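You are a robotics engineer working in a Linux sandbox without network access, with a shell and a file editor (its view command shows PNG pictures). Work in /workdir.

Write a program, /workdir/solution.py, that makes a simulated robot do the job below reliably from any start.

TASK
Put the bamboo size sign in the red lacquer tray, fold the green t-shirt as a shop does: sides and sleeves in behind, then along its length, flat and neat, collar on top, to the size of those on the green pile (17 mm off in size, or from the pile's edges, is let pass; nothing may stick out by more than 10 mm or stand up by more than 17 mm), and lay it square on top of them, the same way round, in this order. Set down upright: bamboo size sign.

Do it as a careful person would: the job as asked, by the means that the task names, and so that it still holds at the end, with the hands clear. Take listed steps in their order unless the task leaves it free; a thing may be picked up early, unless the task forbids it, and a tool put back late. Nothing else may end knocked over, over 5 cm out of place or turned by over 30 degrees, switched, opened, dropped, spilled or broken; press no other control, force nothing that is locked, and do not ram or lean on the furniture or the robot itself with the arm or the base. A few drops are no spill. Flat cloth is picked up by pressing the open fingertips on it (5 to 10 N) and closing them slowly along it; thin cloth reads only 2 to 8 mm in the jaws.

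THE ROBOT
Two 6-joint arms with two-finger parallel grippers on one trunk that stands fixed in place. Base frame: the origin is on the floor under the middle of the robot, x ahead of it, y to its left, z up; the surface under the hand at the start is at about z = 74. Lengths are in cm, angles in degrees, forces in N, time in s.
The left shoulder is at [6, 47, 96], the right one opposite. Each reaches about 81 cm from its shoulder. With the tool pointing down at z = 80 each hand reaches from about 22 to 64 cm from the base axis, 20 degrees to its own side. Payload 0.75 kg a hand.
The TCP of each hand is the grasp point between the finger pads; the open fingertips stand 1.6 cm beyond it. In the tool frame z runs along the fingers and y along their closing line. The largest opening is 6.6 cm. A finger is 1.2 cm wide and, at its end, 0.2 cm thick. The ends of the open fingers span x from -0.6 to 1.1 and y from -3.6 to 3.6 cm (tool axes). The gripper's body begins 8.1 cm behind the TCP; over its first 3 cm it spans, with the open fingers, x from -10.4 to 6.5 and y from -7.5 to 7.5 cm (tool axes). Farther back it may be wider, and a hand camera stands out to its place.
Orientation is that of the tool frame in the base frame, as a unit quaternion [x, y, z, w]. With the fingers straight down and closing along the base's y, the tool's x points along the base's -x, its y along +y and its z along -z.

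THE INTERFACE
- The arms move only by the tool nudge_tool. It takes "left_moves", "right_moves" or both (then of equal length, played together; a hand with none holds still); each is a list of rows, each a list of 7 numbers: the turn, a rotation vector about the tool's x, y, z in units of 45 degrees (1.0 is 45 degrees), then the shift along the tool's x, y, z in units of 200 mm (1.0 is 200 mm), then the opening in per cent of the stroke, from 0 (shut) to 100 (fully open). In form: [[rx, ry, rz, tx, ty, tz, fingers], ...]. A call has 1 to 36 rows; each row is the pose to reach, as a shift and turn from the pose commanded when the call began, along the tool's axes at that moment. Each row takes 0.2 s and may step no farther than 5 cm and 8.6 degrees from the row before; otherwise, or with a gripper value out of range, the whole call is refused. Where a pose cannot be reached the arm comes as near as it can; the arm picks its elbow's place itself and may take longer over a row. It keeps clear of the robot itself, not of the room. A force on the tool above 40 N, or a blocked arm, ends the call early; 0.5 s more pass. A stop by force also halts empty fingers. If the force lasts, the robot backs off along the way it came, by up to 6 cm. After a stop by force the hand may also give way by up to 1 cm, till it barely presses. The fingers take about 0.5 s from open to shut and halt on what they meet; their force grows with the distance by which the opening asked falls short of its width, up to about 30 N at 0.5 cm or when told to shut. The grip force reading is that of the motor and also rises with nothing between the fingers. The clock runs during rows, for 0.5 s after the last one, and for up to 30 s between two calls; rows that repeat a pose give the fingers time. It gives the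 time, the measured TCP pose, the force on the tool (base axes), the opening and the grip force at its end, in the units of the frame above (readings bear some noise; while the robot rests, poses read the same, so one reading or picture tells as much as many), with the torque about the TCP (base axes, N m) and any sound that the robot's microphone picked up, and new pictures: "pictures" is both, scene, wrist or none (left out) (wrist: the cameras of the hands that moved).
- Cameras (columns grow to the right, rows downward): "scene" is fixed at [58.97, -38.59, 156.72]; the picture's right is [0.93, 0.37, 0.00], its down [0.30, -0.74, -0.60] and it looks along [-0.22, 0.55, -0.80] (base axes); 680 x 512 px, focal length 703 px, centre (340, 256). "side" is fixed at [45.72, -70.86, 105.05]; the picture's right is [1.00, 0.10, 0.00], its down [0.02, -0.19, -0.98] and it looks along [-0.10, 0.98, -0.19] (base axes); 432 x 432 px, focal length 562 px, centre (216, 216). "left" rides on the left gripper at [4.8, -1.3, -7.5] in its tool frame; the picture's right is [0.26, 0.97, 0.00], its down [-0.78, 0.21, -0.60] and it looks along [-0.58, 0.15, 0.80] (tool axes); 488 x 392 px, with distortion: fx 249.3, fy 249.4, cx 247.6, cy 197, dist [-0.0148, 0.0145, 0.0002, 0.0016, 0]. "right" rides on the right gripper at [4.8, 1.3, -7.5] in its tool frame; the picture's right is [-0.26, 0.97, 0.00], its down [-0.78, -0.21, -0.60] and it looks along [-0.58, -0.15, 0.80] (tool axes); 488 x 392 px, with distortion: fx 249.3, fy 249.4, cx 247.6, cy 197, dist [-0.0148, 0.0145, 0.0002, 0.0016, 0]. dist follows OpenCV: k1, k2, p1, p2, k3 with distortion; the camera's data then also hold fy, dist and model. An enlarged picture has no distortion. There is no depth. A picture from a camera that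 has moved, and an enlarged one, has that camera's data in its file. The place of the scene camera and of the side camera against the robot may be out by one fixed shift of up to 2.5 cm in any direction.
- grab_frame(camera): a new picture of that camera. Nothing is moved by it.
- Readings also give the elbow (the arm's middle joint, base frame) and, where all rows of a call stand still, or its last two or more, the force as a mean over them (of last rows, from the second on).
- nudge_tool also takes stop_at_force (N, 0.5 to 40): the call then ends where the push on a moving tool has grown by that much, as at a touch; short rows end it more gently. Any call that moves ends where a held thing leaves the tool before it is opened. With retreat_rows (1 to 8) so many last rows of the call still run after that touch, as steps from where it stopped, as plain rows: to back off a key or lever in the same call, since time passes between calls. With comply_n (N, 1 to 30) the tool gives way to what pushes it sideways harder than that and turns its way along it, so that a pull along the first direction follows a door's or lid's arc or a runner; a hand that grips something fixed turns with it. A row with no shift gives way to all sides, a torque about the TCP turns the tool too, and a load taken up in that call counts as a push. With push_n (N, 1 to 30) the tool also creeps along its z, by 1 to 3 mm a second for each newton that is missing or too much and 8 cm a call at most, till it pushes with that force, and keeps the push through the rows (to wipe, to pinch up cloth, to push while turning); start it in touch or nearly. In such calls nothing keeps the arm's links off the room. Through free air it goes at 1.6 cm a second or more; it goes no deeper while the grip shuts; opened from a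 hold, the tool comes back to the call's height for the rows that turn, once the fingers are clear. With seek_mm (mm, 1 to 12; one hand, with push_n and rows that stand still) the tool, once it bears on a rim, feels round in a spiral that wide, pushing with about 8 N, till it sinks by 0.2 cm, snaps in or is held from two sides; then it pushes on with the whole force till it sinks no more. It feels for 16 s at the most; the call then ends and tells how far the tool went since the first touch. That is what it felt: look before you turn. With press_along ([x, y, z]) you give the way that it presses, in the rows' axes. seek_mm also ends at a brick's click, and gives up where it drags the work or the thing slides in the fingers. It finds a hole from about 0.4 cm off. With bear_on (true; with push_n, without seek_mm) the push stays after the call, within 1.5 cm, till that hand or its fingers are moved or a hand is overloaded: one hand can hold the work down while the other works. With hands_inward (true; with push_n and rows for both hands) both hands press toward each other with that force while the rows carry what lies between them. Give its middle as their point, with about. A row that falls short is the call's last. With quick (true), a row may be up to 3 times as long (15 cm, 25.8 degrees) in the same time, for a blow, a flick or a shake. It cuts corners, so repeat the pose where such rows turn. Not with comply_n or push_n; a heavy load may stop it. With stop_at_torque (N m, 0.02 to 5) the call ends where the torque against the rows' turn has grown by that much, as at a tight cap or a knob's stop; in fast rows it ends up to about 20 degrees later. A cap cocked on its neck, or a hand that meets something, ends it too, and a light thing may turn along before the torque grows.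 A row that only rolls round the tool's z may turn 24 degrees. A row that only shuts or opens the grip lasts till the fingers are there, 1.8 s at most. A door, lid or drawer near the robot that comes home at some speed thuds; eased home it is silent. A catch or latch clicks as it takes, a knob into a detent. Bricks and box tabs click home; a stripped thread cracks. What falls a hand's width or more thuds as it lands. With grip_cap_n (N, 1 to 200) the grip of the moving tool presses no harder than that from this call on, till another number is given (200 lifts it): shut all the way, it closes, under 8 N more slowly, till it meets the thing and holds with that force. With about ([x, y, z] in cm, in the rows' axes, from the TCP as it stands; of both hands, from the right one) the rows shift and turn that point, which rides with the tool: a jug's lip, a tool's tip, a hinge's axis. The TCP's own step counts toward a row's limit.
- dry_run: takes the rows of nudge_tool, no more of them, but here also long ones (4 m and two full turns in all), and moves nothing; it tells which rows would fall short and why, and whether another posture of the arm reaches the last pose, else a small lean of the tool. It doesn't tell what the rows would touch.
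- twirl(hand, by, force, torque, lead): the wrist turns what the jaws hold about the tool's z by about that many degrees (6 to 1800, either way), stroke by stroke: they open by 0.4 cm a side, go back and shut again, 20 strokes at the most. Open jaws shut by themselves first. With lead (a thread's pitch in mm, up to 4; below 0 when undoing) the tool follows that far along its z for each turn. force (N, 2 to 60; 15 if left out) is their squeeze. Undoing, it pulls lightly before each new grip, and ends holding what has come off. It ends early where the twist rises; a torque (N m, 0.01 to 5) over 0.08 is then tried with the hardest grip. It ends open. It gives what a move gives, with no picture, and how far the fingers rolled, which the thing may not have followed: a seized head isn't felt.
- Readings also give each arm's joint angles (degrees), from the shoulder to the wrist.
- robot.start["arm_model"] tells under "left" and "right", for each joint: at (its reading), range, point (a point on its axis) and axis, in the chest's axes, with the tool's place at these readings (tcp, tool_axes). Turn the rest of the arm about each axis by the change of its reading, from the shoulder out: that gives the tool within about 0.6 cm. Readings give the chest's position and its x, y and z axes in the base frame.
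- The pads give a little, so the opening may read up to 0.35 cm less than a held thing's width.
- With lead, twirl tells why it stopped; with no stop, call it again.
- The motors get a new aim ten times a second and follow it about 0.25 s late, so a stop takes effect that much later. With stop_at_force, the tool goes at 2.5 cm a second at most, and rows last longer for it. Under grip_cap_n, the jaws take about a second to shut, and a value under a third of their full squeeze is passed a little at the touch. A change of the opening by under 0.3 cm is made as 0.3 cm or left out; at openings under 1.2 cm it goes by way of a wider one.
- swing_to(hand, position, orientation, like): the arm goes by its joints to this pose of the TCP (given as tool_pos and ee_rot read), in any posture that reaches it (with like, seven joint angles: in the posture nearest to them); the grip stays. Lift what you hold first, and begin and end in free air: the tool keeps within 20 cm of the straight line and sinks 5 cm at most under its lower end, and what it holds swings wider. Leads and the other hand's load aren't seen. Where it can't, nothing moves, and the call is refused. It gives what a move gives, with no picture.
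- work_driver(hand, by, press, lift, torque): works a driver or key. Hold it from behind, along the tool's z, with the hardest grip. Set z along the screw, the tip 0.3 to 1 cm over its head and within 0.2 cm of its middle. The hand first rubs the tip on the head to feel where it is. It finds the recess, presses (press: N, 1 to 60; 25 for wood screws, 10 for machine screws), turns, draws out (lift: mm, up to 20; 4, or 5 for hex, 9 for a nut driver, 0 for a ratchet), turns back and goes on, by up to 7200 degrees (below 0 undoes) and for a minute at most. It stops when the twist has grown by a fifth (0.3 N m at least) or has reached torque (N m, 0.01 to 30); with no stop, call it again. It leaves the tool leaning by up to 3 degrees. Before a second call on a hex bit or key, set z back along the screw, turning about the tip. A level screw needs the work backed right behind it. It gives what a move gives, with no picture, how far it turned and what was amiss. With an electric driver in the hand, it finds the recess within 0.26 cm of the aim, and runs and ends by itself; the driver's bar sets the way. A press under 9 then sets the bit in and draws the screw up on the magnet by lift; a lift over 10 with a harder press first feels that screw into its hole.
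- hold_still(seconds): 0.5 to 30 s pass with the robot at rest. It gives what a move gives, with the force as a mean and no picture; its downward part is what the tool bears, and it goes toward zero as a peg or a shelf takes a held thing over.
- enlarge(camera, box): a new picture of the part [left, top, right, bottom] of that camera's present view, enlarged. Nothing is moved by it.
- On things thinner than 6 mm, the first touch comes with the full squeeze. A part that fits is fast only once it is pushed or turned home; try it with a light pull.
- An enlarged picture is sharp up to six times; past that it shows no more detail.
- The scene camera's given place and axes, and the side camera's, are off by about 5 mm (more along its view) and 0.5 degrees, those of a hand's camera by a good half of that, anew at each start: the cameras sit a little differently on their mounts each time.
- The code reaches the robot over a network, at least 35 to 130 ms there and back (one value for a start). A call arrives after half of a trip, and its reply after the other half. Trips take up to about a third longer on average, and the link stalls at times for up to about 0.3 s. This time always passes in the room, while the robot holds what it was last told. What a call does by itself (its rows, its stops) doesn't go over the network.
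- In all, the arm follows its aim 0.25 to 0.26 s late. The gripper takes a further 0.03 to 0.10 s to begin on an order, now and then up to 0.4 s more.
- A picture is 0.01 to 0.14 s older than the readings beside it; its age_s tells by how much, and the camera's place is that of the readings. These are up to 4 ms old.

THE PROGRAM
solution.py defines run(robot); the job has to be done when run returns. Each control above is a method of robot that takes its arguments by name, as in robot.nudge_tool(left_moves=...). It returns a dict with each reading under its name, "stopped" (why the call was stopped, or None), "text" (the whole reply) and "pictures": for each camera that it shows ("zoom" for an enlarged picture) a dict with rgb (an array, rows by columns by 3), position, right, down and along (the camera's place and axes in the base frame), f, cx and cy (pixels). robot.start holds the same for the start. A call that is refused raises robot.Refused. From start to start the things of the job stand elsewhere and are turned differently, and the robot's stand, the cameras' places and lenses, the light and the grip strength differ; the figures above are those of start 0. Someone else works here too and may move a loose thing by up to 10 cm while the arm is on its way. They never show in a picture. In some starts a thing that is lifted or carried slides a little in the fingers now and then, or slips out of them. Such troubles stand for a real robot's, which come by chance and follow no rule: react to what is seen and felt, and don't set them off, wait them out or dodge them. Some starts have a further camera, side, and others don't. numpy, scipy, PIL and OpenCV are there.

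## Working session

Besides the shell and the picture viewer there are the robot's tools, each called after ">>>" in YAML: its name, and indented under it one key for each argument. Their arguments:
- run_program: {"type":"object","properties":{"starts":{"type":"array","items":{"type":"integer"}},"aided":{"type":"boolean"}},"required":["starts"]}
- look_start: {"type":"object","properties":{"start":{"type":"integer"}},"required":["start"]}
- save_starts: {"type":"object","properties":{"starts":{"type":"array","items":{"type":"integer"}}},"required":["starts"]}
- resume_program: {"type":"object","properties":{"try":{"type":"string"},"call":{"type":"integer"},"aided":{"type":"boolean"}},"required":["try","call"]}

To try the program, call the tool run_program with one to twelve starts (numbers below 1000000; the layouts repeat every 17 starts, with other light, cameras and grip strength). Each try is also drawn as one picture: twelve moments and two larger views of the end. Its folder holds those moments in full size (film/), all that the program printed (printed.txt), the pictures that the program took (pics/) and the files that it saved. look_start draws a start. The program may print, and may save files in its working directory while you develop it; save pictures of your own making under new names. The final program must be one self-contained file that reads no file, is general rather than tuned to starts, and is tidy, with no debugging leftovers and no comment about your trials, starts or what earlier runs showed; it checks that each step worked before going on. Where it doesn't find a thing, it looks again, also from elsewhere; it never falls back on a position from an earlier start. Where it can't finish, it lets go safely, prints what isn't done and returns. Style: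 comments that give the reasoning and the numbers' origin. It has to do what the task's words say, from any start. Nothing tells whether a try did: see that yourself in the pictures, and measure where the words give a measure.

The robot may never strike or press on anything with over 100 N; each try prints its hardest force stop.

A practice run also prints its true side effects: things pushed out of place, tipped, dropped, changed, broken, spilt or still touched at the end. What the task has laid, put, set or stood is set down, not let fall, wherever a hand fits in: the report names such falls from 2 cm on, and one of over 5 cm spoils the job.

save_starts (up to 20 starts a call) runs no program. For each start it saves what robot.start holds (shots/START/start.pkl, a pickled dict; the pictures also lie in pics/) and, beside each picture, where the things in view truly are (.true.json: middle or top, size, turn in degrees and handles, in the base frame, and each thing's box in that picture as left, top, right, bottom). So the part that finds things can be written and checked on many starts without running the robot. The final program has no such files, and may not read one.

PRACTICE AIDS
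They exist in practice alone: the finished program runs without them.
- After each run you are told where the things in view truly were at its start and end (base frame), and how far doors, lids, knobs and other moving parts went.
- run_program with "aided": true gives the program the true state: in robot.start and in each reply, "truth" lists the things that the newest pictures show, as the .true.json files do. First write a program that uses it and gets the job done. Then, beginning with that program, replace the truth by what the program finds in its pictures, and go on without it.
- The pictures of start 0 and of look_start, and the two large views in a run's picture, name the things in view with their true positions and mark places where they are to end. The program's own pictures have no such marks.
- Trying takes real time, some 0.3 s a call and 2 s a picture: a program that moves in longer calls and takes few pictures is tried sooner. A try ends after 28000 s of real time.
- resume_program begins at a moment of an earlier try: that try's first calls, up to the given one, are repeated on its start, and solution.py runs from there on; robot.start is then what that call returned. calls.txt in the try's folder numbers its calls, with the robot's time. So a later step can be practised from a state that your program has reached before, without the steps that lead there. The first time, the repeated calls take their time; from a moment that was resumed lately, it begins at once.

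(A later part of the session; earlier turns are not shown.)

```bash
cd /workdir && cat p0_head.py p1_vis.py
```

```text
"""Put the size sign in the tray, fold the t-shirt and lay it on the pile.

After the sign, the shirt is slid a quarter turn, so that each hand has one end of it.
Lifted along the first fold line and laid down the other way, it lies on its face with
one side folded in. The second side is folded over, the strip is slid another quarter
turn, and its hem half is folded onto the sleeves. Both hands then lift the packet by
that crease and lay it on the pile, which turns it face up again. The right hand can't
reach the pile where it stands, so the pile is slid nearer for this, and back afterwards.

Lengths are in cm and angles in degrees, in the base frame. A hand's pose is that of
the point between its fingertips. Sizes of things were measured on the things.
"""
import contextlib

import cv2
import numpy as np
from scipy.spatial import cKDTree
from scipy.spatial.transform import Rotation

HANDS = ("left", "right")
SIDES = {"left": 1, "right": -1}
CAMERAS = (*HANDS, "scene")
TABLE = 74.0
UP = np.array([0.0, 0.0, 1.0])


class Failed(Exception):
    """A step can't be finished; the text says why."""


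class Missed(Failed):
    """A step went wrong in a way that allows another try."""


def expect(condition, otherwise, kind=Failed):
    if not condition:
        raise kind(otherwise)


# ---------------------------------------------------------------- geometry

def vec(*values):
    return np.array(values, float)


def at(point, z):
    return vec(point[0], point[1], z)


def heading(angle):
    return vec(np.cos(np.radians(angle)), np.sin(np.radians(angle)), 0)


def bearing(v):
    return np.degrees(np.arctan2(v[1], v[0]))


def apart(p, q):
    """The distance as seen from above."""
    return np.hypot(p[0] - q[0], p[1] - q[1])


def wrap(angle, period=360):
    return (angle + period / 2) % period - period / 2


def about(axis, angle):
    return Rotation.from_rotvec(axis / np.linalg.norm(axis) * np.radians(angle)).as_matrix()


def lean(angle, toward):
    """The turn that makes hanging fingers point `angle` toward the bearing `toward`."""
    return about(np.cross(heading(toward), UP), angle)


def down(yaw):
    """Fingers straight down, closing across the bearing `yaw`; the camera looks along it."""
    return about(UP, yaw) @ np.diag([-1.0, 1.0, -1.0])


# ---------------------------------------------------------------- seeing

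def mirrored(half):
    """A closed anticlockwise outline from its left half, listed from the hem to the neck."""
    return [(a, -b) for a, b in half] + half[-2::-1]


def rectangle(length, width):
    return mirrored([(-length / 2, 0), (-length / 2, width / 2), (length / 2, width / 2), (length / 2, 0)])


# Measured outlines. The shirt's is (along, across) from the middle of its hem: hem
# corner, armpit, both ends of the cuff, shoulder seam, collar.
SHIRT = mirrored([(0, 0), (0, 16.55), (26.4, 16.55), (24.8, 20.7), (33.7, 26.0), (34.85, 25.1),
                  (40.4, 15.6), (44.25, 6.5), (45.3, 5.35), (44.35, 3.2), (43.8, 0)])
# A shirt of the pile, from its middle, with its collar ahead; it is 22.9 x 18.9 x 2.1 overall.
FOLDED = [(-11.05, 0), (-10.6, -8.2), (-7.7, -9.0), (-1.4, -9.2), (8.6, -8.9), (9.6, -5.7), (10.8, -5.0),
          (9.7, -2.7), (9.3, 0), (9.7, 2.7), (10.9, 5.1), (9.9, 5.9), (8.6, 8.8), (5.5, 9.3), (-1.4, 9.25),
          (-5.9, 8.7), (-8.9, 8.55), (-10.5, 7.7), (-11.05, 0)]
FOLDED_LENGTH, FOLDED_WIDTH = 22.9, 18.9
PILE_TOP = TABLE + 4.2
SIGN_LENGTH, SIGN_THICKNESS, SIGN_HEIGHT = 9.0, 3.0, 5.5
TRAY_LENGTH, TRAY_WIDTH, TRAY_RIM, TRAY_FLOOR = 15.6, 10.0, 1.3, 0.5


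class Shape:
    """An upright prism of one colour: outline points with outward normals, heights, a pose."""

    def __init__(self, colour, points, normals, levels, pose=(0, 0, 0)):
        self.colour, self.points, self.normals, self.levels = colour, points, normals, levels
        self.pose = vec(*pose)
        self.tree = cKDTree(points)

    @classmethod
    def polygon(cls, colour, corners, levels):
        points, normals = [], []
        for p, q in zip(np.array(corners), np.array(corners[1:])):
            length = np.linalg.norm(q - p)
            steps = int(length / 0.15) + 1
            points += [p + (q - p) * (k + 0.5) / steps for k in range(steps)]
            normals += [vec(q[1] - p[1], p[0] - q[0]) / length] * steps
        return cls(colour, np.array(points), np.array(normals), levels)

    def part(self, wanted=lambda along, across: along < np.inf):
        """A copy, with only the stretch of the outline that is wanted."""
        keep = wanted(*self.points.T)
        expect(keep.any(), "a part of the t-shirt is not in sight")
        return Shape(self.colour, self.points[keep], self.normals[keep], self.levels, self.pose)

    def fixed_to(self, pose):
        """A copy of an outline given in the base frame, which moves with the pose from now on."""
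        frame = Shape(self.colour, self.points, self.normals, self.levels, pose)
        return Shape(self.colour, frame.local(self.points), self.normals @ frame.axes(), self.levels, pose)

    @property
    def yaw(self):
        return self.pose[2]

    def point(self, along=0.0, across=0.0, z=TABLE):
        return at(self.pose, z) + along * heading(self.yaw) + across * heading(self.yaw + 90)

    def local(self, points):
        return (points[..., :2] - self.pose[:2]) @ self.axes()

    def axes(self):
        c, s, _ = heading(self.yaw)
        return np.array([[c, -s], [s, c]])

    def graze(self, origin, rays):
        """How far each ray passes outside the prism (0 on its silhouette), where, the normal
        there, and how far that place lies beside the nearest stretch of the outline."""
        reach = (np.array(self.levels)[:, None] - origin[2]) / rays[:, 2]
        hits = origin + reach[..., None] * rays
        local = self.local(hits)
        distance, nearest = self.tree.query(local)
        normals = self.normals[nearest]
        outward = ((local - self.points[nearest]) * normals).sum(-1)
        best = np.argmin(np.copysign(distance, outward), 0), np.arange(len(rays))
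        beside = np.sqrt(np.maximum(distance[best] ** 2 - outward[best] ** 2, 0))
        return outward[best], hits[best], normals[best] @ self.axes().T, beside


def table_colour(picture):
    """The grey of the table and wall in this camera, which gives its colour cast and brightness."""
    rgb = picture["rgb"][::4, ::4].reshape(-1, 3).astype(np.float32)
    grey = rgb[np.ptp(rgb, axis=1) < 0.18 * rgb.max(1)]
    return np.median(grey[grey[:, 1] > 0.65 * np.percentile(grey[:, 1], 90)], 0)


def lens_of(picture):
    return np.array([[picture["f"], 0, picture["cx"] - 0.5],
                     [0, picture.get("fy", picture["f"]), picture["cy"] - 0.5], [0, 0, 1]])


def axes_of(picture):
    return np.column_stack([picture[axis] for axis in ("right", "down", "along")])


def unproject(picture, pixels):
    """Rays through pixels, in the camera's axes."""
    if not len(pixels):
        return np.zeros((0, 3))
    distortion = vec(*picture.get("dist", np.zeros(5)))
    flat = cv2.undistortPoints(np.array(pixels, float)[:, None], lens_of(picture), distortion)[:, 0]
    return np.column_stack([flat, np.ones(len(flat))])


def mount_error(picture, side, tip, turn):
    """How far a hand camera sits off its given place, in the tool's axes, from the shut fingers.

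    They show as a dark wedge with sides sloping by 0.36 and 0.65, within 30 pixels of (248, 143).
    Its apex is the fingertips' front edge, 0.85 cm along the tool's x."""
    rows, columns = np.mgrid[-12:21, -30:31]
    wedge = np.clip(np.maximum(-0.36 * side * columns, 0.65 * side * columns) - rows, -1, 1)
    left, top = 218 + 3 * side, 118
    window = picture["rgb"][top - 12:top + 71, left - 30:left + 91, 1].astype(np.float32)
    window = np.minimum(window, np.median(window[:25]))  # bright patches behind it don't count
    _, match, _, (u, v) = cv2.minMaxLoc(cv2.matchTemplate(window, wedge.astype(np.float32), cv2.TM_CCOEFF_NORMED))
    if match < 0.9:
        return np.zeros(3)
    ray = turn.T @ axes_of(picture) @ unproject(picture, [(left + u, top + v)])[0]
    origin = turn.T @ (picture["position"] - tip)
    return vec(0.85, 0, 0) - (origin - ray * origin[2] / ray[2])


class View:
    """A picture sorted into colours, with its camera.

    `error` is how far the camera truly lies from where it is read: a shift, and a turn about
    `pivot`. It is expected within `spread` (cm, degrees) of the value first given.
    """

    def __init__(self, picture, grey, pivot, spread, error=None):
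        self.picture, self.pivot = picture, pivot
        self.spread = np.repeat(spread, 3)
        self.expected = np.zeros(6) if error is None else error
        self.error = self.expected.copy()
        r, g, b = cv2.split(cv2.GaussianBlur(picture["rgb"].astype(np.float32), (0, 0), 0.9) / grey)
        # Each threshold lies about halfway between the thing and the table. Of the warm
        # colours, the lacquer has a hue of 0.06, the tea towel 0.14 and the bamboo 0.6.
        warm = (r - b) / (r + 0.06) - 0.27
        hue = (g - b) / np.maximum(r - b, 0.02)
        self.strength = {"green": (g - np.maximum(r, (r + b) / 2)) / (g + 0.06) - 0.11,
                         "red": warm, "wood": warm}
        self.masks = {"green": self.cleaned(self.strength["green"] > 0),
                      "red": self.cleaned((warm > 0) & (cv2.medianBlur(hue, 5) < 0.11)),
                      "wood": self.cleaned((warm > 0) & (hue > 0.42), convex=True)}
        # The robot is black, and hides what is behind it. Dark bands under 1 cm wide are shadows.
        dark = (np.maximum(r, g) < 0.48) & ~self.masks["green"] & ~self.masks["red"] & ~self.masks["wood"]
        band = max(5, int(picture["f"] / (picture["position"][2] - TABLE)) | 1)
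        solid = cv2.erode(dark.astype(np.uint8), np.ones((band, band)), borderValue=0)
        self.hidden = cv2.dilate(dark * cv2.dilate(solid, np.ones((band, band)), iterations=3), np.ones((9, 9))) > 0
        self.hidden[:3] = self.hidden[-3:] = self.hidden[:, :3] = self.hidden[:, -3:] = True
        self.traced = {}

    @staticmethod
    def cleaned(mask, convex=False):
        """The mask without specks and holes (the print), and if convex without notches (the label)."""
        mask = cv2.morphologyEx(mask.astype(np.uint8), cv2.MORPH_OPEN, np.ones((3, 3)))
        contours = cv2.findContours(mask, cv2.RETR_EXTERNAL, cv2.CHAIN_APPROX_NONE)[0]
        large = [cv2.convexHull(c) if convex else c for c in contours if cv2.contourArea(c) > 120]
        return cv2.drawContours(np.zeros_like(mask), large, -1, 1, -1) > 0

    def camera(self):
        """The camera's corrected place, and its axes as columns."""
        turn = cv2.Rodrigues(np.radians(self.error[3:]))[0]
        return self.pivot + self.error[:3] + turn @ (self.picture["position"] - self.pivot), turn @ axes_of(self.picture)

    def trace(self, colour):
        """Rays through the unhidden edge of a colour, and through the pixels just outside it."""
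        if colour not in self.traced:
            mask = self.masks[colour].astype(np.uint8)
            edge, outside = [np.zeros((0, 2))], [np.zeros((0, 2))]
            for contour in cv2.findContours(mask, cv2.RETR_EXTERNAL, cv2.CHAIN_APPROX_NONE)[0]:
                p = contour[:, 0]
                out = (np.roll(p, -4, 0) - np.roll(p, 4, 0))[:, ::-1] * vec(-1, 1)
                out /= np.maximum(np.linalg.norm(out, axis=1, keepdims=True), 1e-6)
                keep = ~self.hidden[p[:, 1], p[:, 0]] & (np.arange(len(p)) % 2 == 0)
                p, out = p[keep], out[keep]
                q = np.rint(p + out).astype(int)
                here, there = (self.strength[colour][s[:, 1], s[:, 0]] for s in (p, q))
                p = p + (q - p) * np.clip(here / np.maximum(here - there, 1e-3), 0, 1)[:, None]
                edge.append(p)
                outside.append(p + out)
            edge, outside = unproject(self.picture, np.vstack(edge)), unproject(self.picture, np.vstack(outside))
            falling = edge @ self.camera()[1][2] < -0.3 * np.linalg.norm(edge, axis=1)
            self.traced[colour] = edge[falling], outside[falling]
        return self.traced[colour]

    def holes(self, colour):
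        """Rays through what is printed on a colour."""
        return unproject(self.picture, np.argwhere(self.masks[colour] & (self.strength[colour] < 0))[:, ::-1])

    def on_plane(self, rays, z):
        origin, axes = self.camera()
        rays = rays @ axes.T
        return origin[:2] + rays[:, :2] * ((z - origin[2]) / rays[:, 2])[:, None]

    def strays(self, shapes):
        """The share of the edges in the shapes' colour that lie over 1 cm from all their silhouettes."""
        origin, axes = self.camera()
        rays = self.trace(shapes[0].colour)[0] @ axes.T
        if not len(rays):
            return 1.0
        grazes = [shape.graze(origin, rays) for shape in shapes]
        return np.mean(np.min([np.hypot(g[0], g[3]) for g in grazes], 0) > 1)

    def evidence(self, colour, points):
        """For each point: 1 if it shows the colour, -1 if another, 0 if it isn't seen."""
        origin, axes = self.camera()
        seen = (points - origin) @ axes @ lens_of(self.picture).T
        depth = np.maximum(seen[..., 2], 1e-3)
        rows, columns = self.hidden.shape
        u = np.clip(np.rint(seen[..., 0] / depth), 0, columns - 1).astype(int)
        v = np.clip(np.rint(seen[..., 1] / depth), 0, rows - 1).astype(int)
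        return np.where(self.hidden[v, u], 0, np.where(self.masks[colour][v, u], 1, -1))


def search(views, shape, yaws, step=0.5):
    """Set the shape to the place on the table that matches it best; return the match (1 at most)."""
    x, y = np.meshgrid(np.arange(-15, 110, step), np.arange(-75, 95, step), indexing="ij")
    grid = np.stack([x, y, np.full_like(x, np.mean(shape.levels))], -1)
    votes = np.array([v.evidence(shape.colour, grid) for v in views])
    seen = (votes.sum(0) / np.maximum(np.abs(votes).sum(0), 1)).astype(np.float32)
    middle = (shape.points.min(0) + shape.points.max(0)) / 2
    border = round(2.5 / step)
    half = int(np.linalg.norm(shape.points - middle, axis=1).max() / step) + border
    best = -np.inf, None
    for yaw in yaws:
        shape.pose = vec(0, 0, yaw)
        outline = np.rint((shape.points - middle) @ shape.axes().T / step + half).astype(np.int32)
        inside = cv2.fillPoly(np.zeros((2 * half + 1,) * 2, np.float32), [outline[:, ::-1].copy()], 1)
        around = cv2.dilate(inside, np.ones((2 * border + 1,) * 2)) - inside
        match = cv2.matchTemplate(seen, (inside / inside.sum() - around / around.sum()) / 2, cv2.TM_CCORR)
        i, j = np.unravel_index(match.argmax(), match.shape)
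        if match[i, j] > best[0]:
            best = match[i, j], vec(*(grid[i + half, j + half, :2] - shape.axes() @ middle), yaw)
    shape.pose = best[1]
    return best[0]


def adjust(views, free, fixed=(), scales=(3, 1.5, 0.8, 0.4, 0.2, 0.15), drift=(10, 10, 30)):
    """Move the free shapes and the cameras till the silhouettes meet the edges in the pictures.

    Gauss-Newton steps with Cauchy weights of a shrinking scale (cm); `drift` is how far the
    shapes are expected to move. Returns the share of each shape's outline that edges confirm.
    """
    shapes = [*free, *fixed]
    first = [s.pose.copy() for s in free]
    spread = np.concatenate([v.spread for v in views] + [drift] * len(free))
    confirmed = {}
    for scale in np.repeat(scales, 3):
        offset = np.concatenate([v.error - v.expected for v in views] + [s.pose - p for s, p in zip(free, first)])
        matrix, slope = np.diag(spread ** -2.0), offset / spread ** 2
        confirmed = {s: [np.full((1, 2), 1e3)] for s in shapes}
        for i, view in enumerate(views):
            origin, axes = view.camera()
            for colour in {s.colour for s in shapes}:
                rays = view.trace(colour)[0] @ axes.T
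                if not len(rays):
                    continue
                alike = [s for s in shapes if s.colour == colour]
                grazes = [s.graze(origin, rays) for s in alike]
                owner = np.argmin([np.copysign(np.hypot(g[0], g[3]), g[0]) for g in grazes], 0)
                for k, (shape, (miss, hit, normal, beside)) in enumerate(zip(alike, grazes)):
                    use = (owner == k) & (beside < 0.4) & (np.abs(miss) < 3 * scale)
                    miss, hit, normal, ray = miss[use], hit[use], normal[use], rays[use]
                    push = np.column_stack([normal, -(normal * ray[:, :2]).sum(1) / ray[:, 2]])
                    jacobian = np.zeros((len(miss), len(spread)))
                    jacobian[:, 6 * i:6 * i + 3] = push
                    jacobian[:, 6 * i + 3:6 * i + 6] = np.radians(np.cross(hit - view.pivot, push))
                    if shape in free:
                        j = 6 * len(views) + 3 * free.index(shape)
                        arm = hit[:, :2] - shape.pose[:2]
                        jacobian[:, j:j + 2] = -normal
                        jacobian[:, j + 2] = np.radians(arm[:, 1] * normal[:, 0] - arm[:, 0] * normal[:, 1])
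                    # Neighbouring edge points err together, so each counts as if 0.4 cm uncertain.
                    weight = 1 / (1 + (miss / scale) ** 2) / (0.4 ** 2 + (3 * scale) ** 2) / (push ** 2).sum(1)
                    matrix += jacobian.T @ (jacobian * weight[:, None])
                    slope += jacobian.T @ (weight * miss)
                    confirmed[shape].append(shape.local(hit))
        step = -np.linalg.solve(matrix, slope)
        for i, view in enumerate(views):
            view.error += step[6 * i:6 * i + 6]
        for shape, change in zip(free, step[6 * len(views):].reshape(-1, 3)):
            shape.pose += change
    return [np.mean(cKDTree(np.vstack(confirmed[s])).query(s.points)[0] < 0.7) for s in shapes]


def flat_shirt():
    return Shape.polygon("green", SHIRT, [TABLE + 0.25])


def folded_shirt(top):
    return Shape.polygon("green", FOLDED, [top - 1.6, top - 0.6])


def tray_shape():
    return Shape.polygon("red", rectangle(TRAY_LENGTH, TRAY_WIDTH), [TABLE, TABLE + TRAY_RIM])


def sign_shape(foot, thickness=SIGN_THICKNESS, height=SIGN_HEIGHT):
    return Shape.polygon("wood", rectangle(SIGN_LENGTH, thickness), foot + np.linspace(0, height, 12))


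def cloth_outline(views, pile, low, high):
    """The edge of the cloth as it lies, without the pile. A camera sees an edge that faces it
    at the height `low`, and one that faces away at `high`."""
    points, normals = [], []
    for view in views:
        edge, outside = view.trace("green")
        origin, axes = view.camera()
        clear = np.ones(len(edge), bool)
        for shirt in pile:
            miss, _, _, beside = shirt.graze(origin, edge @ axes.T)
            clear &= (miss > 0) & (np.hypot(miss, beside) > 1.5)
        edge, outside = edge[clear], outside[clear]
        foot = view.on_plane(edge, low)
        normal = view.on_plane(outside, low) - foot
        # Perspective keeps tangents, not normals, so the normal is found from the tangent.
        along = edge + np.cross(UP, outside - edge)
        tangent = view.on_plane(along, low) - foot
        normal -= tangent * ((normal * tangent).sum(1) / (tangent ** 2).sum(1).clip(1e-12))[:, None]
        normal /= np.linalg.norm(normal, axis=1, keepdims=True).clip(1e-9)
        facing = ((origin[:2] - foot) * normal).sum(1) > 0
        points.append(np.where(facing[:, None], foot, view.on_plane(edge, high)))
        normals.append(normal)
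    expect(sum(map(len, points)) >= 50, "the t-shirt is not in sight", Missed)
    return Shape("green", np.vstack(points), np.vstack(normals), [low, high])


def lay_along(shape, outline, reach=8, swing=28):
    """Move the shape, by up to `reach` cm and `swing` degrees, to where it best follows the outline."""
    tree = cKDTree(np.hstack([outline.points, 2 * outline.normals]))
    shifts = np.mgrid[-reach:reach + 1, -reach:reach + 1].reshape(2, -1).T
    middle = shape.points.mean(0)
    places, first = shape.point(*middle)[:2] + shifts, shape.yaw
    best = np.inf, None
    for twist in range(-swing, swing + 1, 4):
        shape.pose[2] = first + twist
        points = places[:, None] + (shape.points[::7] - middle) @ shape.axes().T
        normals = np.broadcast_to(2 * shape.normals[::7] @ shape.axes().T, points.shape)
        misses = tree.query(np.concatenate([points, normals], -1), distance_upper_bound=1.5)[0].clip(0, 1.5)
        # Of equal fits, the nearest is taken.
        costs = misses.mean(1) + 0.005 * np.hypot(*shifts.T) + 0.001 * abs(twist)
        if costs.min() < best[0]:
            best = costs.min(), vec(*(places[costs.argmin()] - shape.axes() @ middle), shape.yaw)
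    shape.pose = best[1]


def side_of(outline, frame, facing, start, end):
    """The straight side of an outline whose normal is `facing` degrees from the frame's axis, as
    its distance from the frame's origin at both ends of the stretch from `start` to `end`.

    The stretch is counted along the frame's axis for a long side, and across it for an end."""
    out = heading(frame.yaw + facing)[:2]
    position = frame.local(outline.points)[:, 0 if facing % 180 else 1]
    use = (outline.normals @ out > 0.75) & (position > start) & (position < end)
    expect(use.sum() >= 5, "an edge of the t-shirt is not where it should be")
    share = (position[use] - start) / (end - start) - 0.5
    distance = (outline.points[use] - frame.pose[:2]) @ out
    level, rise = np.median(distance), 0.0
    for scale in (1.5, 1, 0.6, 0.4, 0.4):
        weight = 1 / (1 + ((distance - level - rise * share) / scale) ** 2)
        basis = np.column_stack([np.ones_like(share), share])
        level, rise = np.linalg.solve(basis.T @ (basis * weight[:, None]) + np.diag([0, 0.05]),
                                      basis.T @ (weight * distance))
    return vec(level - rise / 2, level + rise / 2)
```

```bash
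cd /workdir && cat p2_arm.py; sed -n 1,330p p3_job.py
```

```text
# ---------------------------------------------------------------- moving

FINGERTIP = 1.6   # beyond the TCP
STROKE = 6.6      # the largest opening
SHOULDER = {"left": vec(6, 47, 96), "right": vec(6, -47, 96)}
# Corners of the gripper's body, from the fingertips along the tool's axes.
BODY = np.array([(x, side * y, z) for x, y in ((6.5, 2.5), (2.5, 7.5), (-2.5, 7.5), (-10.4, 2.5))
                 for side in (1, -1) for z in (-9.7, -13)])


def spare_reach(hand, tip, turn):
    """How much farther the wrist could go. From the arm model: links of 30.6 and 30 cm, 21.6 cm
    from wrist to fingertips, and an upper arm that can't sink under 4.6 cm above the shoulder."""
    wrist = tip - 21.6 * turn[:, 2] - SHOULDER[hand]
    if wrist[2] > 9:
        return 60.3 - np.linalg.norm(wrist)
    return 30.25 + np.sqrt(max(30 ** 2 - (wrist[2] - 4.6) ** 2, 0)) - np.hypot(*wrist[:2])


class Arms:
    """Moves both arms through poses of the base frame, keeping track of what was commanded."""

    def __init__(self, robot):
        self.robot, self.readings = robot, robot.start
        self.aim = {hand: self.pose(hand) for hand in HANDS}
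        self.opening = {hand: self.width(hand) for hand in HANDS}
        self.wall = np.inf  # the x that the hands' bodies stay short of

    def pose(self, hand):
        turn = Rotation.from_quat(self.readings[hand + "_ee_rot"]).as_matrix()
        return vec(*self.readings[hand + "_tool_pos"]) + FINGERTIP * turn[:, 2], turn

    def tip(self, hand):
        return self.pose(hand)[0]

    def width(self, hand):
        return self.readings[hand + "_width"]

    def lag(self, hand):
        """How far the soft arm rests from its aim."""
        return self.aim[hand][0] - self.tip(hand)

    def within_reach(self, hand, tip, turn):
        """The pose, with the fingers leant as far as it takes to get there and to keep off the wall."""
        away = bearing(tip - SHOULDER[hand])
        # Fingers that dip by less than 25 degrees would line up with the forearm, and the wrist would flip.
        turn = max((lean(angle, away) @ turn for angle in range(0, 61, 2)),
                   key=lambda t: (t[2, 2] < -0.42, min(spare_reach(hand, tip, t), 1.5)))
        return tip, min((lean(angle, 0) @ turn for angle in range(0, 41, 2)),
                        key=lambda t: max(tip[0] + max(BODY @ t[0]), self.wall))

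    def move(self, ways, speed=14, rows=1, hold=0, **options):
        """Go through each hand's list of (tip, turn, opening); what is left out or None stays.

        Each leg takes at least `rows` rows, and the last pose is kept for `hold` more.
        Returns whether the end was reached."""
        most_turn = 22 if options.get("quick") else 8  # degrees a row, under the limits 25.8 and 8.6
        paths = {hand: [(*self.aim[hand], self.opening[hand])] for hand in ways}
        for leg in zip(*ways.values()):
            ends = {hand: [old if new is None else new for old, new in zip(paths[hand][-1], (*goal, None, None))]
                    for hand, goal in zip(ways, leg)}
            twists = {hand: Rotation.from_matrix(paths[hand][-1][1].T @ ends[hand][1]).as_rotvec() for hand in ways}
            count = int(np.ceil(max(rows, *(np.linalg.norm(ends[h][0] - paths[h][-1][0]) / (0.2 * speed) for h in ways),
                                    *(np.degrees(np.linalg.norm(twists[h])) / most_turn for h in ways))))
            for hand, (end, _, final) in ends.items():
                tip, turn, opening = paths[hand][-1]
                for t in np.arange(1, count + 1) / count:
                    # The fingers shut by degrees but open at once: small steps open are slow.
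                    paths[hand].append((tip + t * (end - tip), turn @ cv2.Rodrigues(t * twists[hand])[0],
                                        max(final, opening + t * (final - opening))))
        paths = {hand: path[1:] + path[-1:] * hold for hand, path in paths.items()}
        length = len(next(iter(paths.values())))
        return all(self.send({hand: path[k:k + 36] for hand, path in paths.items()}, options)
                   for k in range(0, length, 36))

    def send(self, paths, options):
        moves = {}
        for hand, path in paths.items():
            start, axes = self.aim[hand]
            moves[hand + "_moves"] = [
                [*(Rotation.from_matrix(axes.T @ turn).as_rotvec(degrees=True) / 45).tolist(),
                 *(axes.T @ (tip - start - FINGERTIP * (turn[:, 2] - axes[:, 2])) / 20).tolist(),
                 float(np.clip(100 * opening / STROKE, 0, 100))] for tip, turn, opening in path]
        reply = self.robot.nudge_tool(**moves, **options)
        self.readings = {**self.readings, **reply}
        arrived = not reply["stopped"] and "out of reach" not in reply["text"]
        for hand, path in paths.items():
            tip, turn, self.opening[hand] = path[-1]
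            if not arrived:
                tip, turn = self.pose(hand)
            elif "push_n" in options:
                # Pressing has moved the aim; the arm gives about 1.1 mm a newton.
                tip = tip + turn[:, 2] * (self.tip(hand)[2] - 0.11 * options["push_n"] - tip[2]) / turn[2, 2]
            self.aim[hand] = tip, turn
        expect(not reply["stopped"] or "left the tool" in reply["stopped"], "a hand has met something", Missed)
        return arrived

    def reach(self, ways, **options):
        """Go through (tip, turn) poses, leaning the fingers where a place is too far."""
        return self.move({hand: [self.within_reach(hand, *pose) for pose in way] for hand, way in ways.items()}, **options)

    def travel(self, ways, **options):
        """Go fast through free air. The wrists roll by way of straight ahead, where they have no stop."""
        def halfway(start, end):
            yaws = [bearing(-turn[:, 0]) for turn in (start[1], end[1])]
            turned = about(UP, (yaws[1] - yaws[0]) / 2)
            return (start[0] + end[0]) / 2, Rotation.from_matrix([turned @ start[1], turned.T @ end[1]]).mean().as_matrix(), *end[2:]

        return self.move({hand: [halfway(self.aim[hand], way[0]), *way] for hand, way in ways.items()},
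                         speed=45, quick=True, **options)

    def shift(self, steps, opening=None, **options):
        return self.move({hand: [(*self.within_reach(hand, self.aim[hand][0] + step, self.aim[hand][1]), opening)]
                          for hand, step in steps.items()}, **options)

    def settle(self, hand, tip, turn):
        """Go to a pose by the joints, which also makes the commanded pose known again."""
        reply = self.robot.swing_to(hand=hand, position=(tip - FINGERTIP * turn[:, 2]).tolist(),
                                    orientation=Rotation.from_matrix(turn).as_quat().tolist(),
                                    like=self.robot.start[hand + "_joint angles"])
        self.readings = {**self.readings, **reply}
        self.aim[hand] = tip, turn


# ---------------------------------------------------------------- the job

# From the first poses the two hand cameras together see the pile, the tray and all the work.
LOOKOUT = {"left": (vec(31, 39, 116), down(-90)), "right": (vec(40, -37, 114), down(78))}
SECOND_LOOKOUT = {"left": (vec(32, 30, 112), down(0)), "right": (vec(30, -14, 112), down(0))}

# By how many cm and degrees a camera is truly off its reading.
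HAND_ERROR = (0.6, 2.5)
SCENE_ERROR = (1.3, 0.5)
KNOWN_ERROR = (0.05, 0.1)  # once it has been fitted at that very pose
MOVED_ERROR = (0.6, 1.8)   # once it has been fitted at another pose,
LASTING = vec(0, 0, 0, 0.3, 0.3, 0.8)  # where this share of its error stays: mostly the wrist's roll

LEAST_MATCH = 0.4          # a thing matches its own outline by 0.6 to 0.9
CLOSE = (1.2, 0.6, 0.3, 0.2)  # scales for a fit that begins within 2 cm

LAYER = 0.4                # thickness of the cloth
NECK = 43.8                # from the hem to the back of the neck
STRIP_WIDTH = FOLDED_WIDTH - 1.1  # between the fold lines; face up, the folds spread by the rest
HEM_WIDTH = STRIP_WIDTH - 1.4     # the hem half is narrower, so that it stays hidden

# Two hands side by side on an edge that runs across. They lean, to keep their bodies apart.
HEM_TURNS = {"left": lean(32, -90) @ down(90), "right": lean(32, 90) @ down(-90)}
CREASE_TURNS = {"left": lean(12, -90) @ down(-90), "right": lean(28, 90) @ down(-90)}


def abreast(turns, half, offsets, origin, yaw, path):
    """Poses for both hands, `half` to each side of a path of (along `yaw`, up, lean) from `origin`."""
    return {hand: [(origin + about(UP, yaw) @ vec(along, side * half, up) + offsets[hand],
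                    about(UP, yaw) @ lean(angle, 0) @ turns[hand]) for along, up, angle in path]
            for hand, side in SIDES.items()}


class Job:
    def __init__(self, robot):
        self.robot, self.arms = robot, Arms(robot)
        self.grey, self.errors, self.views = {}, {}, {}
        self.mounts = dict.fromkeys(HANDS, np.zeros(3))
        self.pitches = {}   # how far each hand was last seen to be pitched off its reading
        self.shirt, self.tray, self.sign = flat_shirt(), tray_shape(), sign_shape(PILE_TOP)
        self.pile = [folded_shirt(PILE_TOP), folded_shirt(PILE_TOP - 2.1)]
        self.middle = None  # x of the table's middle
        self.collar = None  # outline of the strip's collar end, with its origin at the neck
        self.home = None    # the pile's own place
        self.trail = {}     # the poses that what is held has come through
        self.tries = 0

    def attempt(self, step):
        for self.tries in range(3):
            try:
                return step()
            except Missed as miss:
                print(f"Trying again: {miss}.")
                note('MISSED', str(miss))
                self.put_back()
                self.look()
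        self.tries += 1
        return step()

    def put_back(self):
        """Take what is held back the way it came, let go of it and lift the hands."""
        arms, trail, self.trail = self.arms, self.trail, {}
        if trail:
            arms.reach({hand: way[::-1] for hand, way in trail.items()}, speed=10)
        low = [hand for hand in HANDS if arms.tip(hand)[2] < TABLE + 15]
        if low:
            arms.move({hand: [(None, None, max(arms.opening[hand], arms.width(hand) + 2.5))] for hand in low})
            arms.shift(dict.fromkeys(low, 9 * UP))

    # ------------------------------------------------------------ looking

    def view(self, camera, at_lookout=False):
        picture = self.robot.grab_frame(camera=camera)["pictures"][camera]
        grey = self.grey.setdefault(camera, table_colour(picture))
        pivot = self.arms.tip(camera) if camera in HANDS else vec(*picture["position"])
        if camera not in self.errors:
            return View(picture, grey, pivot, HAND_ERROR if camera in HANDS else SCENE_ERROR)
        if at_lookout or camera not in HANDS:
            return View(picture, grey, pivot, KNOWN_ERROR, self.errors[camera])
        turn = self.arms.pose(camera)[1]
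        if not self.mounts[camera].any() and self.arms.width(camera) < 0.1:
            self.mounts[camera] = mount_error(picture, SIDES[camera], pivot, turn)
            note('mount', camera, self.mounts[camera])
        picture = {**picture, "position": picture["position"] + turn @ self.mounts[camera]}
        return View(picture, grey, pivot, MOVED_ERROR, LASTING * self.errors[camera])

    def look(self):
        arms = self.arms
        if apart(arms.tip("left"), arms.tip("right")) < 20:  # part before turning, or the hands' bodies meet
            arms.shift({hand: vec(0, 11 * side, 12) for hand, side in SIDES.items()}, speed=30, quick=True)
        arms.travel({hand: [(*LOOKOUT[hand], STROKE)] for hand in HANDS}, hold=2)
        for hand in HANDS:
            if np.linalg.norm(arms.tip(hand) - LOOKOUT[hand][0]) > 1.8:  # more than sag and friction
                arms.settle(hand, *LOOKOUT[hand])
        self.views = {camera: self.view(camera, at_lookout=True) for camera in CAMERAS}

    def seen_by(self, cameras):
        return [self.views[camera] for camera in cameras]

    def find(self, name, shape, yaws, cameras=("left", "scene"), step=0.5):
        """Set the shape on the thing. If the last pictures don't show it, look from elsewhere."""
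        match = search(self.seen_by(cameras), shape, yaws, step)
        note('find', name, match, shape.pose)
        if match < LEAST_MATCH:
            self.arms.travel({hand: [SECOND_LOOKOUT[hand]] for hand in HANDS}, hold=2)
            match = search([self.view(camera) for camera in cameras], shape, yaws, step)
            self.look()
        expect(match >= LEAST_MATCH, f"the {name} can't be found")

    def cloth(self, low, high):
        return cloth_outline(self.seen_by(HANDS), self.pile, TABLE + low, TABLE + high)

    def survey(self):
        """Find everything, and fit the cameras to it: the known outlines show how each is off."""
        self.look()
        self.find("t-shirt", self.shirt, range(-40, 41, 5), CAMERAS, step=1)
        self.find("green pile", self.pile[0], range(-30, 31, 6))
        self.find("tray", self.tray, range(-180, 0, 10))
        self.pile[1].pose = self.pile[0].pose + (1, -0.7, -2)  # the lower shirt juts out by about this
        seen = adjust(self.seen_by(CAMERAS), [self.shirt, self.tray, *self.pile])
        note('seen', seen)
        expect(seen[0] > 0.5, "the t-shirt doesn't lie flat", Missed)
        for camera, view in self.views.items():
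            view.expected, view.spread = view.error.copy(), np.repeat(KNOWN_ERROR, 3)
            self.errors[camera] = view.expected
        note('errors', *self.errors.values())
        note('poses', self.shirt.pose, self.tray.pose, *(p.pose for p in self.pile))
        # The pile's middle is 16 cm from the front of a table that is 55 cm deep.
        self.middle = self.pile[0].pose[0] + 11.2

    def hand_error(self, hand, shapes):
        """Where the fingertips truly are against the shapes, less where they are read."""
        view = self.view(hand)
        adjust([view], [], shapes, CLOSE)
        note('hand error', hand, view.error, [view.strays(shapes)], len(view.trace("green")[0]))
        # If a fresh look has just shown the same, it is only the cloth's bulges that don't fit.
        expect(view.strays(shapes) < 0.85 or self.tries > 0, "the t-shirt has been moved", Missed)
        self.pitches[hand] = view.error[4]
        return at(view.error, 0)

    # ------------------------------------------------------------ holding

    def check_grip(self, hands, least, most):
        arms = self.arms
        expect(all(least < arms.width(hand) < most for hand in hands), "the jaws haven't got it", Missed)
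        self.trail = {hand: [arms.pose(hand)] for hand in hands}

    def carry(self, ways, speed=12, exact=False, hold=0):
        """Carry what is held through (tip, turn) poses; `exact` makes up for the arms' present lag."""
        arms = self.arms
        if exact:
            lags = np.array([arms.lag(hand) for hand in ways])
            note('lag', *lags)
            lags[:, 1] = lags[:, 1].mean()  # the rest is the pull of the cloth between the hands
            ways = {hand: [(tip + lag, turn) for tip, turn in ways[hand]] for hand, lag in zip(ways, lags)}
        for _ in range(3):
            lead, way = next(iter(ways.items()))
            passed = len(way)
            if not arms.reach(ways, speed=speed, hold=hold):
                # Cloth that settles in the jaws may stop a call; a pose out of reach is left out.
                nearest = np.argmin([np.linalg.norm(tip - arms.tip(lead)) for tip, _ in way])
                passed = nearest if arms.readings["stopped"] else nearest + 1
            for hand in ways:
                self.trail[hand] += ways[hand][:passed]
            expect(all(arms.width(hand) > 0.08 for hand in ways), "it has slipped out of the jaws", Missed)
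            if passed == len(way):
                return
            ways = {hand: ways[hand][passed:] for hand in ways}
        raise Missed("the arms can't go that way")

    def let_go(self, wipes, opening=2.4):
        """Open, and leave along the cloth, so that the trailing finger lays the held bit flat."""
        self.trail = {}
        self.arms.move({hand: [(None, None, opening)] for hand in wipes})
        snap('side')
        self.arms.shift(wipes, speed=12)
        self.arms.shift(dict.fromkeys(wipes, vec(0.7, 0, 7)))  # a rising arm trails 0.7 cm toward the robot

    # ------------------------------------------------------------ the sign

    def find_sign(self):
        """Find the sign, on the pile or lower down. Returns whether it is in the tray."""
        views = self.seen_by(CAMERAS)
        for foot in (PILE_TOP, TABLE + TRAY_FLOOR):
            self.sign = sign_shape(foot)
            self.find("sign", self.sign, range(-180, 0, 10))
            if all(abs(self.pile[0].local(self.sign.pose)) < (FOLDED_LENGTH / 2, FOLDED_WIDTH / 2)):
                break
        fallen = sign_shape(foot, SIGN_HEIGHT, SIGN_THICKNESS)
        fallen.pose = self.sign.pose.copy()
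        misfits = []
        for shape in (self.sign, fallen):
            adjust(views, [shape])
            misfits.append(np.mean([view.strays([shape]) for view in views]))
        note('sign', foot, self.sign.pose, misfits, self.tray.local(self.sign.pose))
        expect(misfits[0] <= misfits[1], "the sign has fallen over")
        return all(abs(self.tray.local(self.sign.pose)) < ((TRAY_LENGTH - SIGN_LENGTH) / 2, (TRAY_WIDTH - SIGN_THICKNESS) / 2))

    def plan_placing(self, angles=(20, 30, 40)):
        """The lean of the grip on the sign, and the sign's yaw and place in the tray.

        The hand leans in the sign's own plane, which keeps the pads flat on it, brings a far
        tray within reach and keeps the hand's body off the wall behind it."""
        tray = self.tray
        yaw = wrap(tray.yaw + 90, 180) - 90
        # The wall is 28 cm behind the table's middle, and in any case behind the tray.
        behind = max((tray.points @ tray.axes().T)[:, 0].max() + tray.pose[0], self.middle + 25)
        choices = []
        for angle in angles:
            for twist in (0, 10, -10, 20, -20):
                for nearer in (0, 0.6, 1.2):
                    place = tray.point(z=TABLE + 3) - nearer * heading(yaw + 90)
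                    turn = lean(angle, yaw + twist) @ down(yaw + twist)
                    body = (place - 9.7 * turn[:, 2])[0] + 7.5 * abs(turn[0, 1])
                    trouble = max(1.5 - spare_reach("left", place, turn), 0) + max(body - behind, 0)
                    choices.append((10 * trouble + nearer + abs(twist) / 12 + angle / 30, angle, yaw + twist, place))
        return min(choices, key=lambda choice: choice[0])[1:]

    def take_sign(self, angle):
        """Grip the sign a little under its middle and lift it; returns the grip's height over its foot."""
        arms, sign = self.arms, self.sign
        foot, yaw = sign.levels[0], wrap(sign.yaw + 90, 180) - 90
        above = sign.point(z=PILE_TOP + 10.2) - 3.5 * heading(yaw)
        arms.travel({"left": [(above, lean(angle, yaw) @ down(yaw), STROKE)]}, hold=2)
        view = self.view("left")
        seen = adjust([view], [sign], self.pile, drift=(0.5, 0.5, 3))[0]
        note('sign near', seen, sign.pose, view.error)
        expect(seen > 0.6 and np.linalg.norm(view.error[:3]) < 1.5, "the sign has been moved", Missed)
        grip = sign.point(z=foot + 2.2) + 0.5 * heading(yaw) - at(view.error, 0)
        for height in (4.5, 0):
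            arms.move({"left": [(grip + height * UP + arms.lag("left"),)]})
        arms.move({"left": [(None, None, 0)]}, hold=2)
        self.check_grip(["left"], SIGN_THICKNESS - 0.6, SIGN_THICKNESS + 0.4)
        tip, turn = arms.tip("left"), arms.aim["left"][1]
        self.carry({"left": [(tip + (PILE_TOP - foot + 2.8) * UP, turn)]})
        return tip[2] - foot

    def place_sign(self, angle, held):
        arms, tray = self.arms, self.tray

        def pose(foot, error=0):
            _, yaw, place = self.plan_placing([angle])
            return at(place, foot + held) + 0.5 * heading(yaw) - error, lean(angle, yaw) @ down(yaw)

        for _ in range(3):
            self.carry({"left": [pose(PILE_TOP + 2.3)]}, hold=1)
            views = [self.view("left"), self.view("right", at_lookout=True), self.view("scene")]
            before = tray.pose.copy()
            seen = adjust(views, [tray], scales=CLOSE, drift=(1, 1, 3))[0]
            note('tray', seen, tray.pose, views[0].error, held)
            if seen < 0.6:
                expect(search(views, tray, range(-180, 0, 10)) > LEAST_MATCH, "the tray has been moved", Missed)
            elif apart(tray.pose, before) < 1.5:
                break
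        else:
            raise Missed("the tray can't be made out")
        self.carry({"left": [pose(TABLE + TRAY_FLOOR + height, at(views[0].error, 0)) for height in (4, 1.3)]}, speed=8)
        arms.shift({"left": -1.3 * UP}, rows=4, hold=2, push_n=2)
        self.trail = {}
        arms.move({"left": [(None, None, 5.5)]})
        arms.shift({"left": 9 * UP})

    def move_sign(self):
        if self.tries:
            self.find_tray()
        if not self.find_sign():
            angle = self.plan_placing()[0]
            self.place_sign(angle, self.take_sign(angle))
            self.look()
            self.find_tray()
            expect(self.find_sign(), "the sign doesn't stand in the tray", Missed)

    def find_tray(self):
        if adjust(self.seen_by(CAMERAS), [self.tray], scales=CLOSE, drift=(1, 1, 3))[0] < 0.7:
            self.find("tray", self.tray, range(-180, 0, 10))
            adjust(self.seen_by(CAMERAS), [self.tray])

    # ------------------------------------------------------------ handling cloth

    def hover(self, grips, opening, outline, height=2.5):
        """Bring the hands over their grips (tip, turn), and fit their cameras to the cloth's outline.
        Returns for each hand what has to be added to a true place to get its reading."""
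        arms = self.arms
        grips = {hand: arms.within_reach(hand, *grip) for hand, grip in grips.items()}
        arms.travel({hand: [(tip + (height + 7) * UP, turn, opening)] for hand, (tip, turn) in grips.items()})
        arms.move({hand: [(tip + height * UP, turn)] for hand, (tip, turn) in grips.items()}, hold=1)
        expect(all(apart(arms.tip(hand), grips[hand][0]) < 3 for hand in grips), "the t-shirt is out of reach")
        return {hand: -self.hand_error(hand, [outline, *self.pile]) for hand in grips}

    def press(self, tips, force):
        """From a hover, go over the places `tips` (as read) and press down."""
        arms = self.arms
        # The last 1.2 cm are crept along the fingers, which may lean.
        fingers = {hand: arms.aim[hand][1][:, 2] for hand in tips}
        steps = {hand: at(tip - arms.tip(hand) + 1.2 * fingers[hand] / fingers[hand][2], -1.8) for hand, tip in tips.items()}
        arms.shift(steps, rows=2, hold=3 + force, push_n=force)

    def shut(self, ways, force, rows):
        self.arms.move(ways, rows=rows, push_n=force)
        self.arms.move({hand: [(None, None, 0)] for hand in ways})  # gives the jaws time

    def pinch(self, grips, outline):
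        """Pinch up a ridge of the flat shirt. Its front and back together read 0.3 to 0.45 cm
        in the jaws, the front alone 0.2 to 0.27."""
        arms = self.arms
        offsets, empty = self.hover(grips, 3.6, outline), HANDS
        # Fingertips that are a degree out of level take the front alone. The wrists give by 0.4.
        arms.move({hand: [(None, lean(self.pitches[hand] - 0.4, 0) @ arms.aim[hand][1])] for hand in HANDS})
        # Each further try is wider and harder, and on fresh cloth a little along the ridge.
        for opening, force, aside in ((3.6, 7, 0), (4.0, 8, -1.3), (4.4, 9, 1), (4.4, 10, -2.4)):
            if aside:
                arms.shift(dict.fromkeys(empty, -2.3 * UP))
                arms.move({hand: [(None, None, opening)] for hand in empty})
                arms.shift(dict.fromkeys(empty, 3.8 * UP))
            self.press({hand: grips[hand][0] + offsets[hand] + aside * grips[hand][1][:, 0] for hand in empty}, force)
            self.shut({hand: [(arms.aim[hand][0] - 0.1 * UP, None, 0)] for hand in empty}, force, rows=5)
            # The table's friction can halt the jaws early, so they are read once they are off it.
            arms.shift(dict.fromkeys(empty, 2.5 * UP), hold=2)
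            empty = [hand for hand in HANDS if arms.width(hand) < 0.28]
            if not empty:
                break
        self.check_grip(HANDS, 0.25 if self.tries < 2 else 0.12, 1.5)

    def clamp(self, edges, outline, depth, step, most, thickness=LAYER, force=4):
        """Take edges (point, outward bearing, hand's turn) flat between the pads.

        One fingertip presses on the cloth `depth` inside the edge and stays there. The other
        slides in along the table and turns the edge up; the hand leans, by `most` degrees at most,
        to keep that one lower by `step`. Unlike a pinched ridge, this leaves no doubled cloth."""
        arms = self.arms
```

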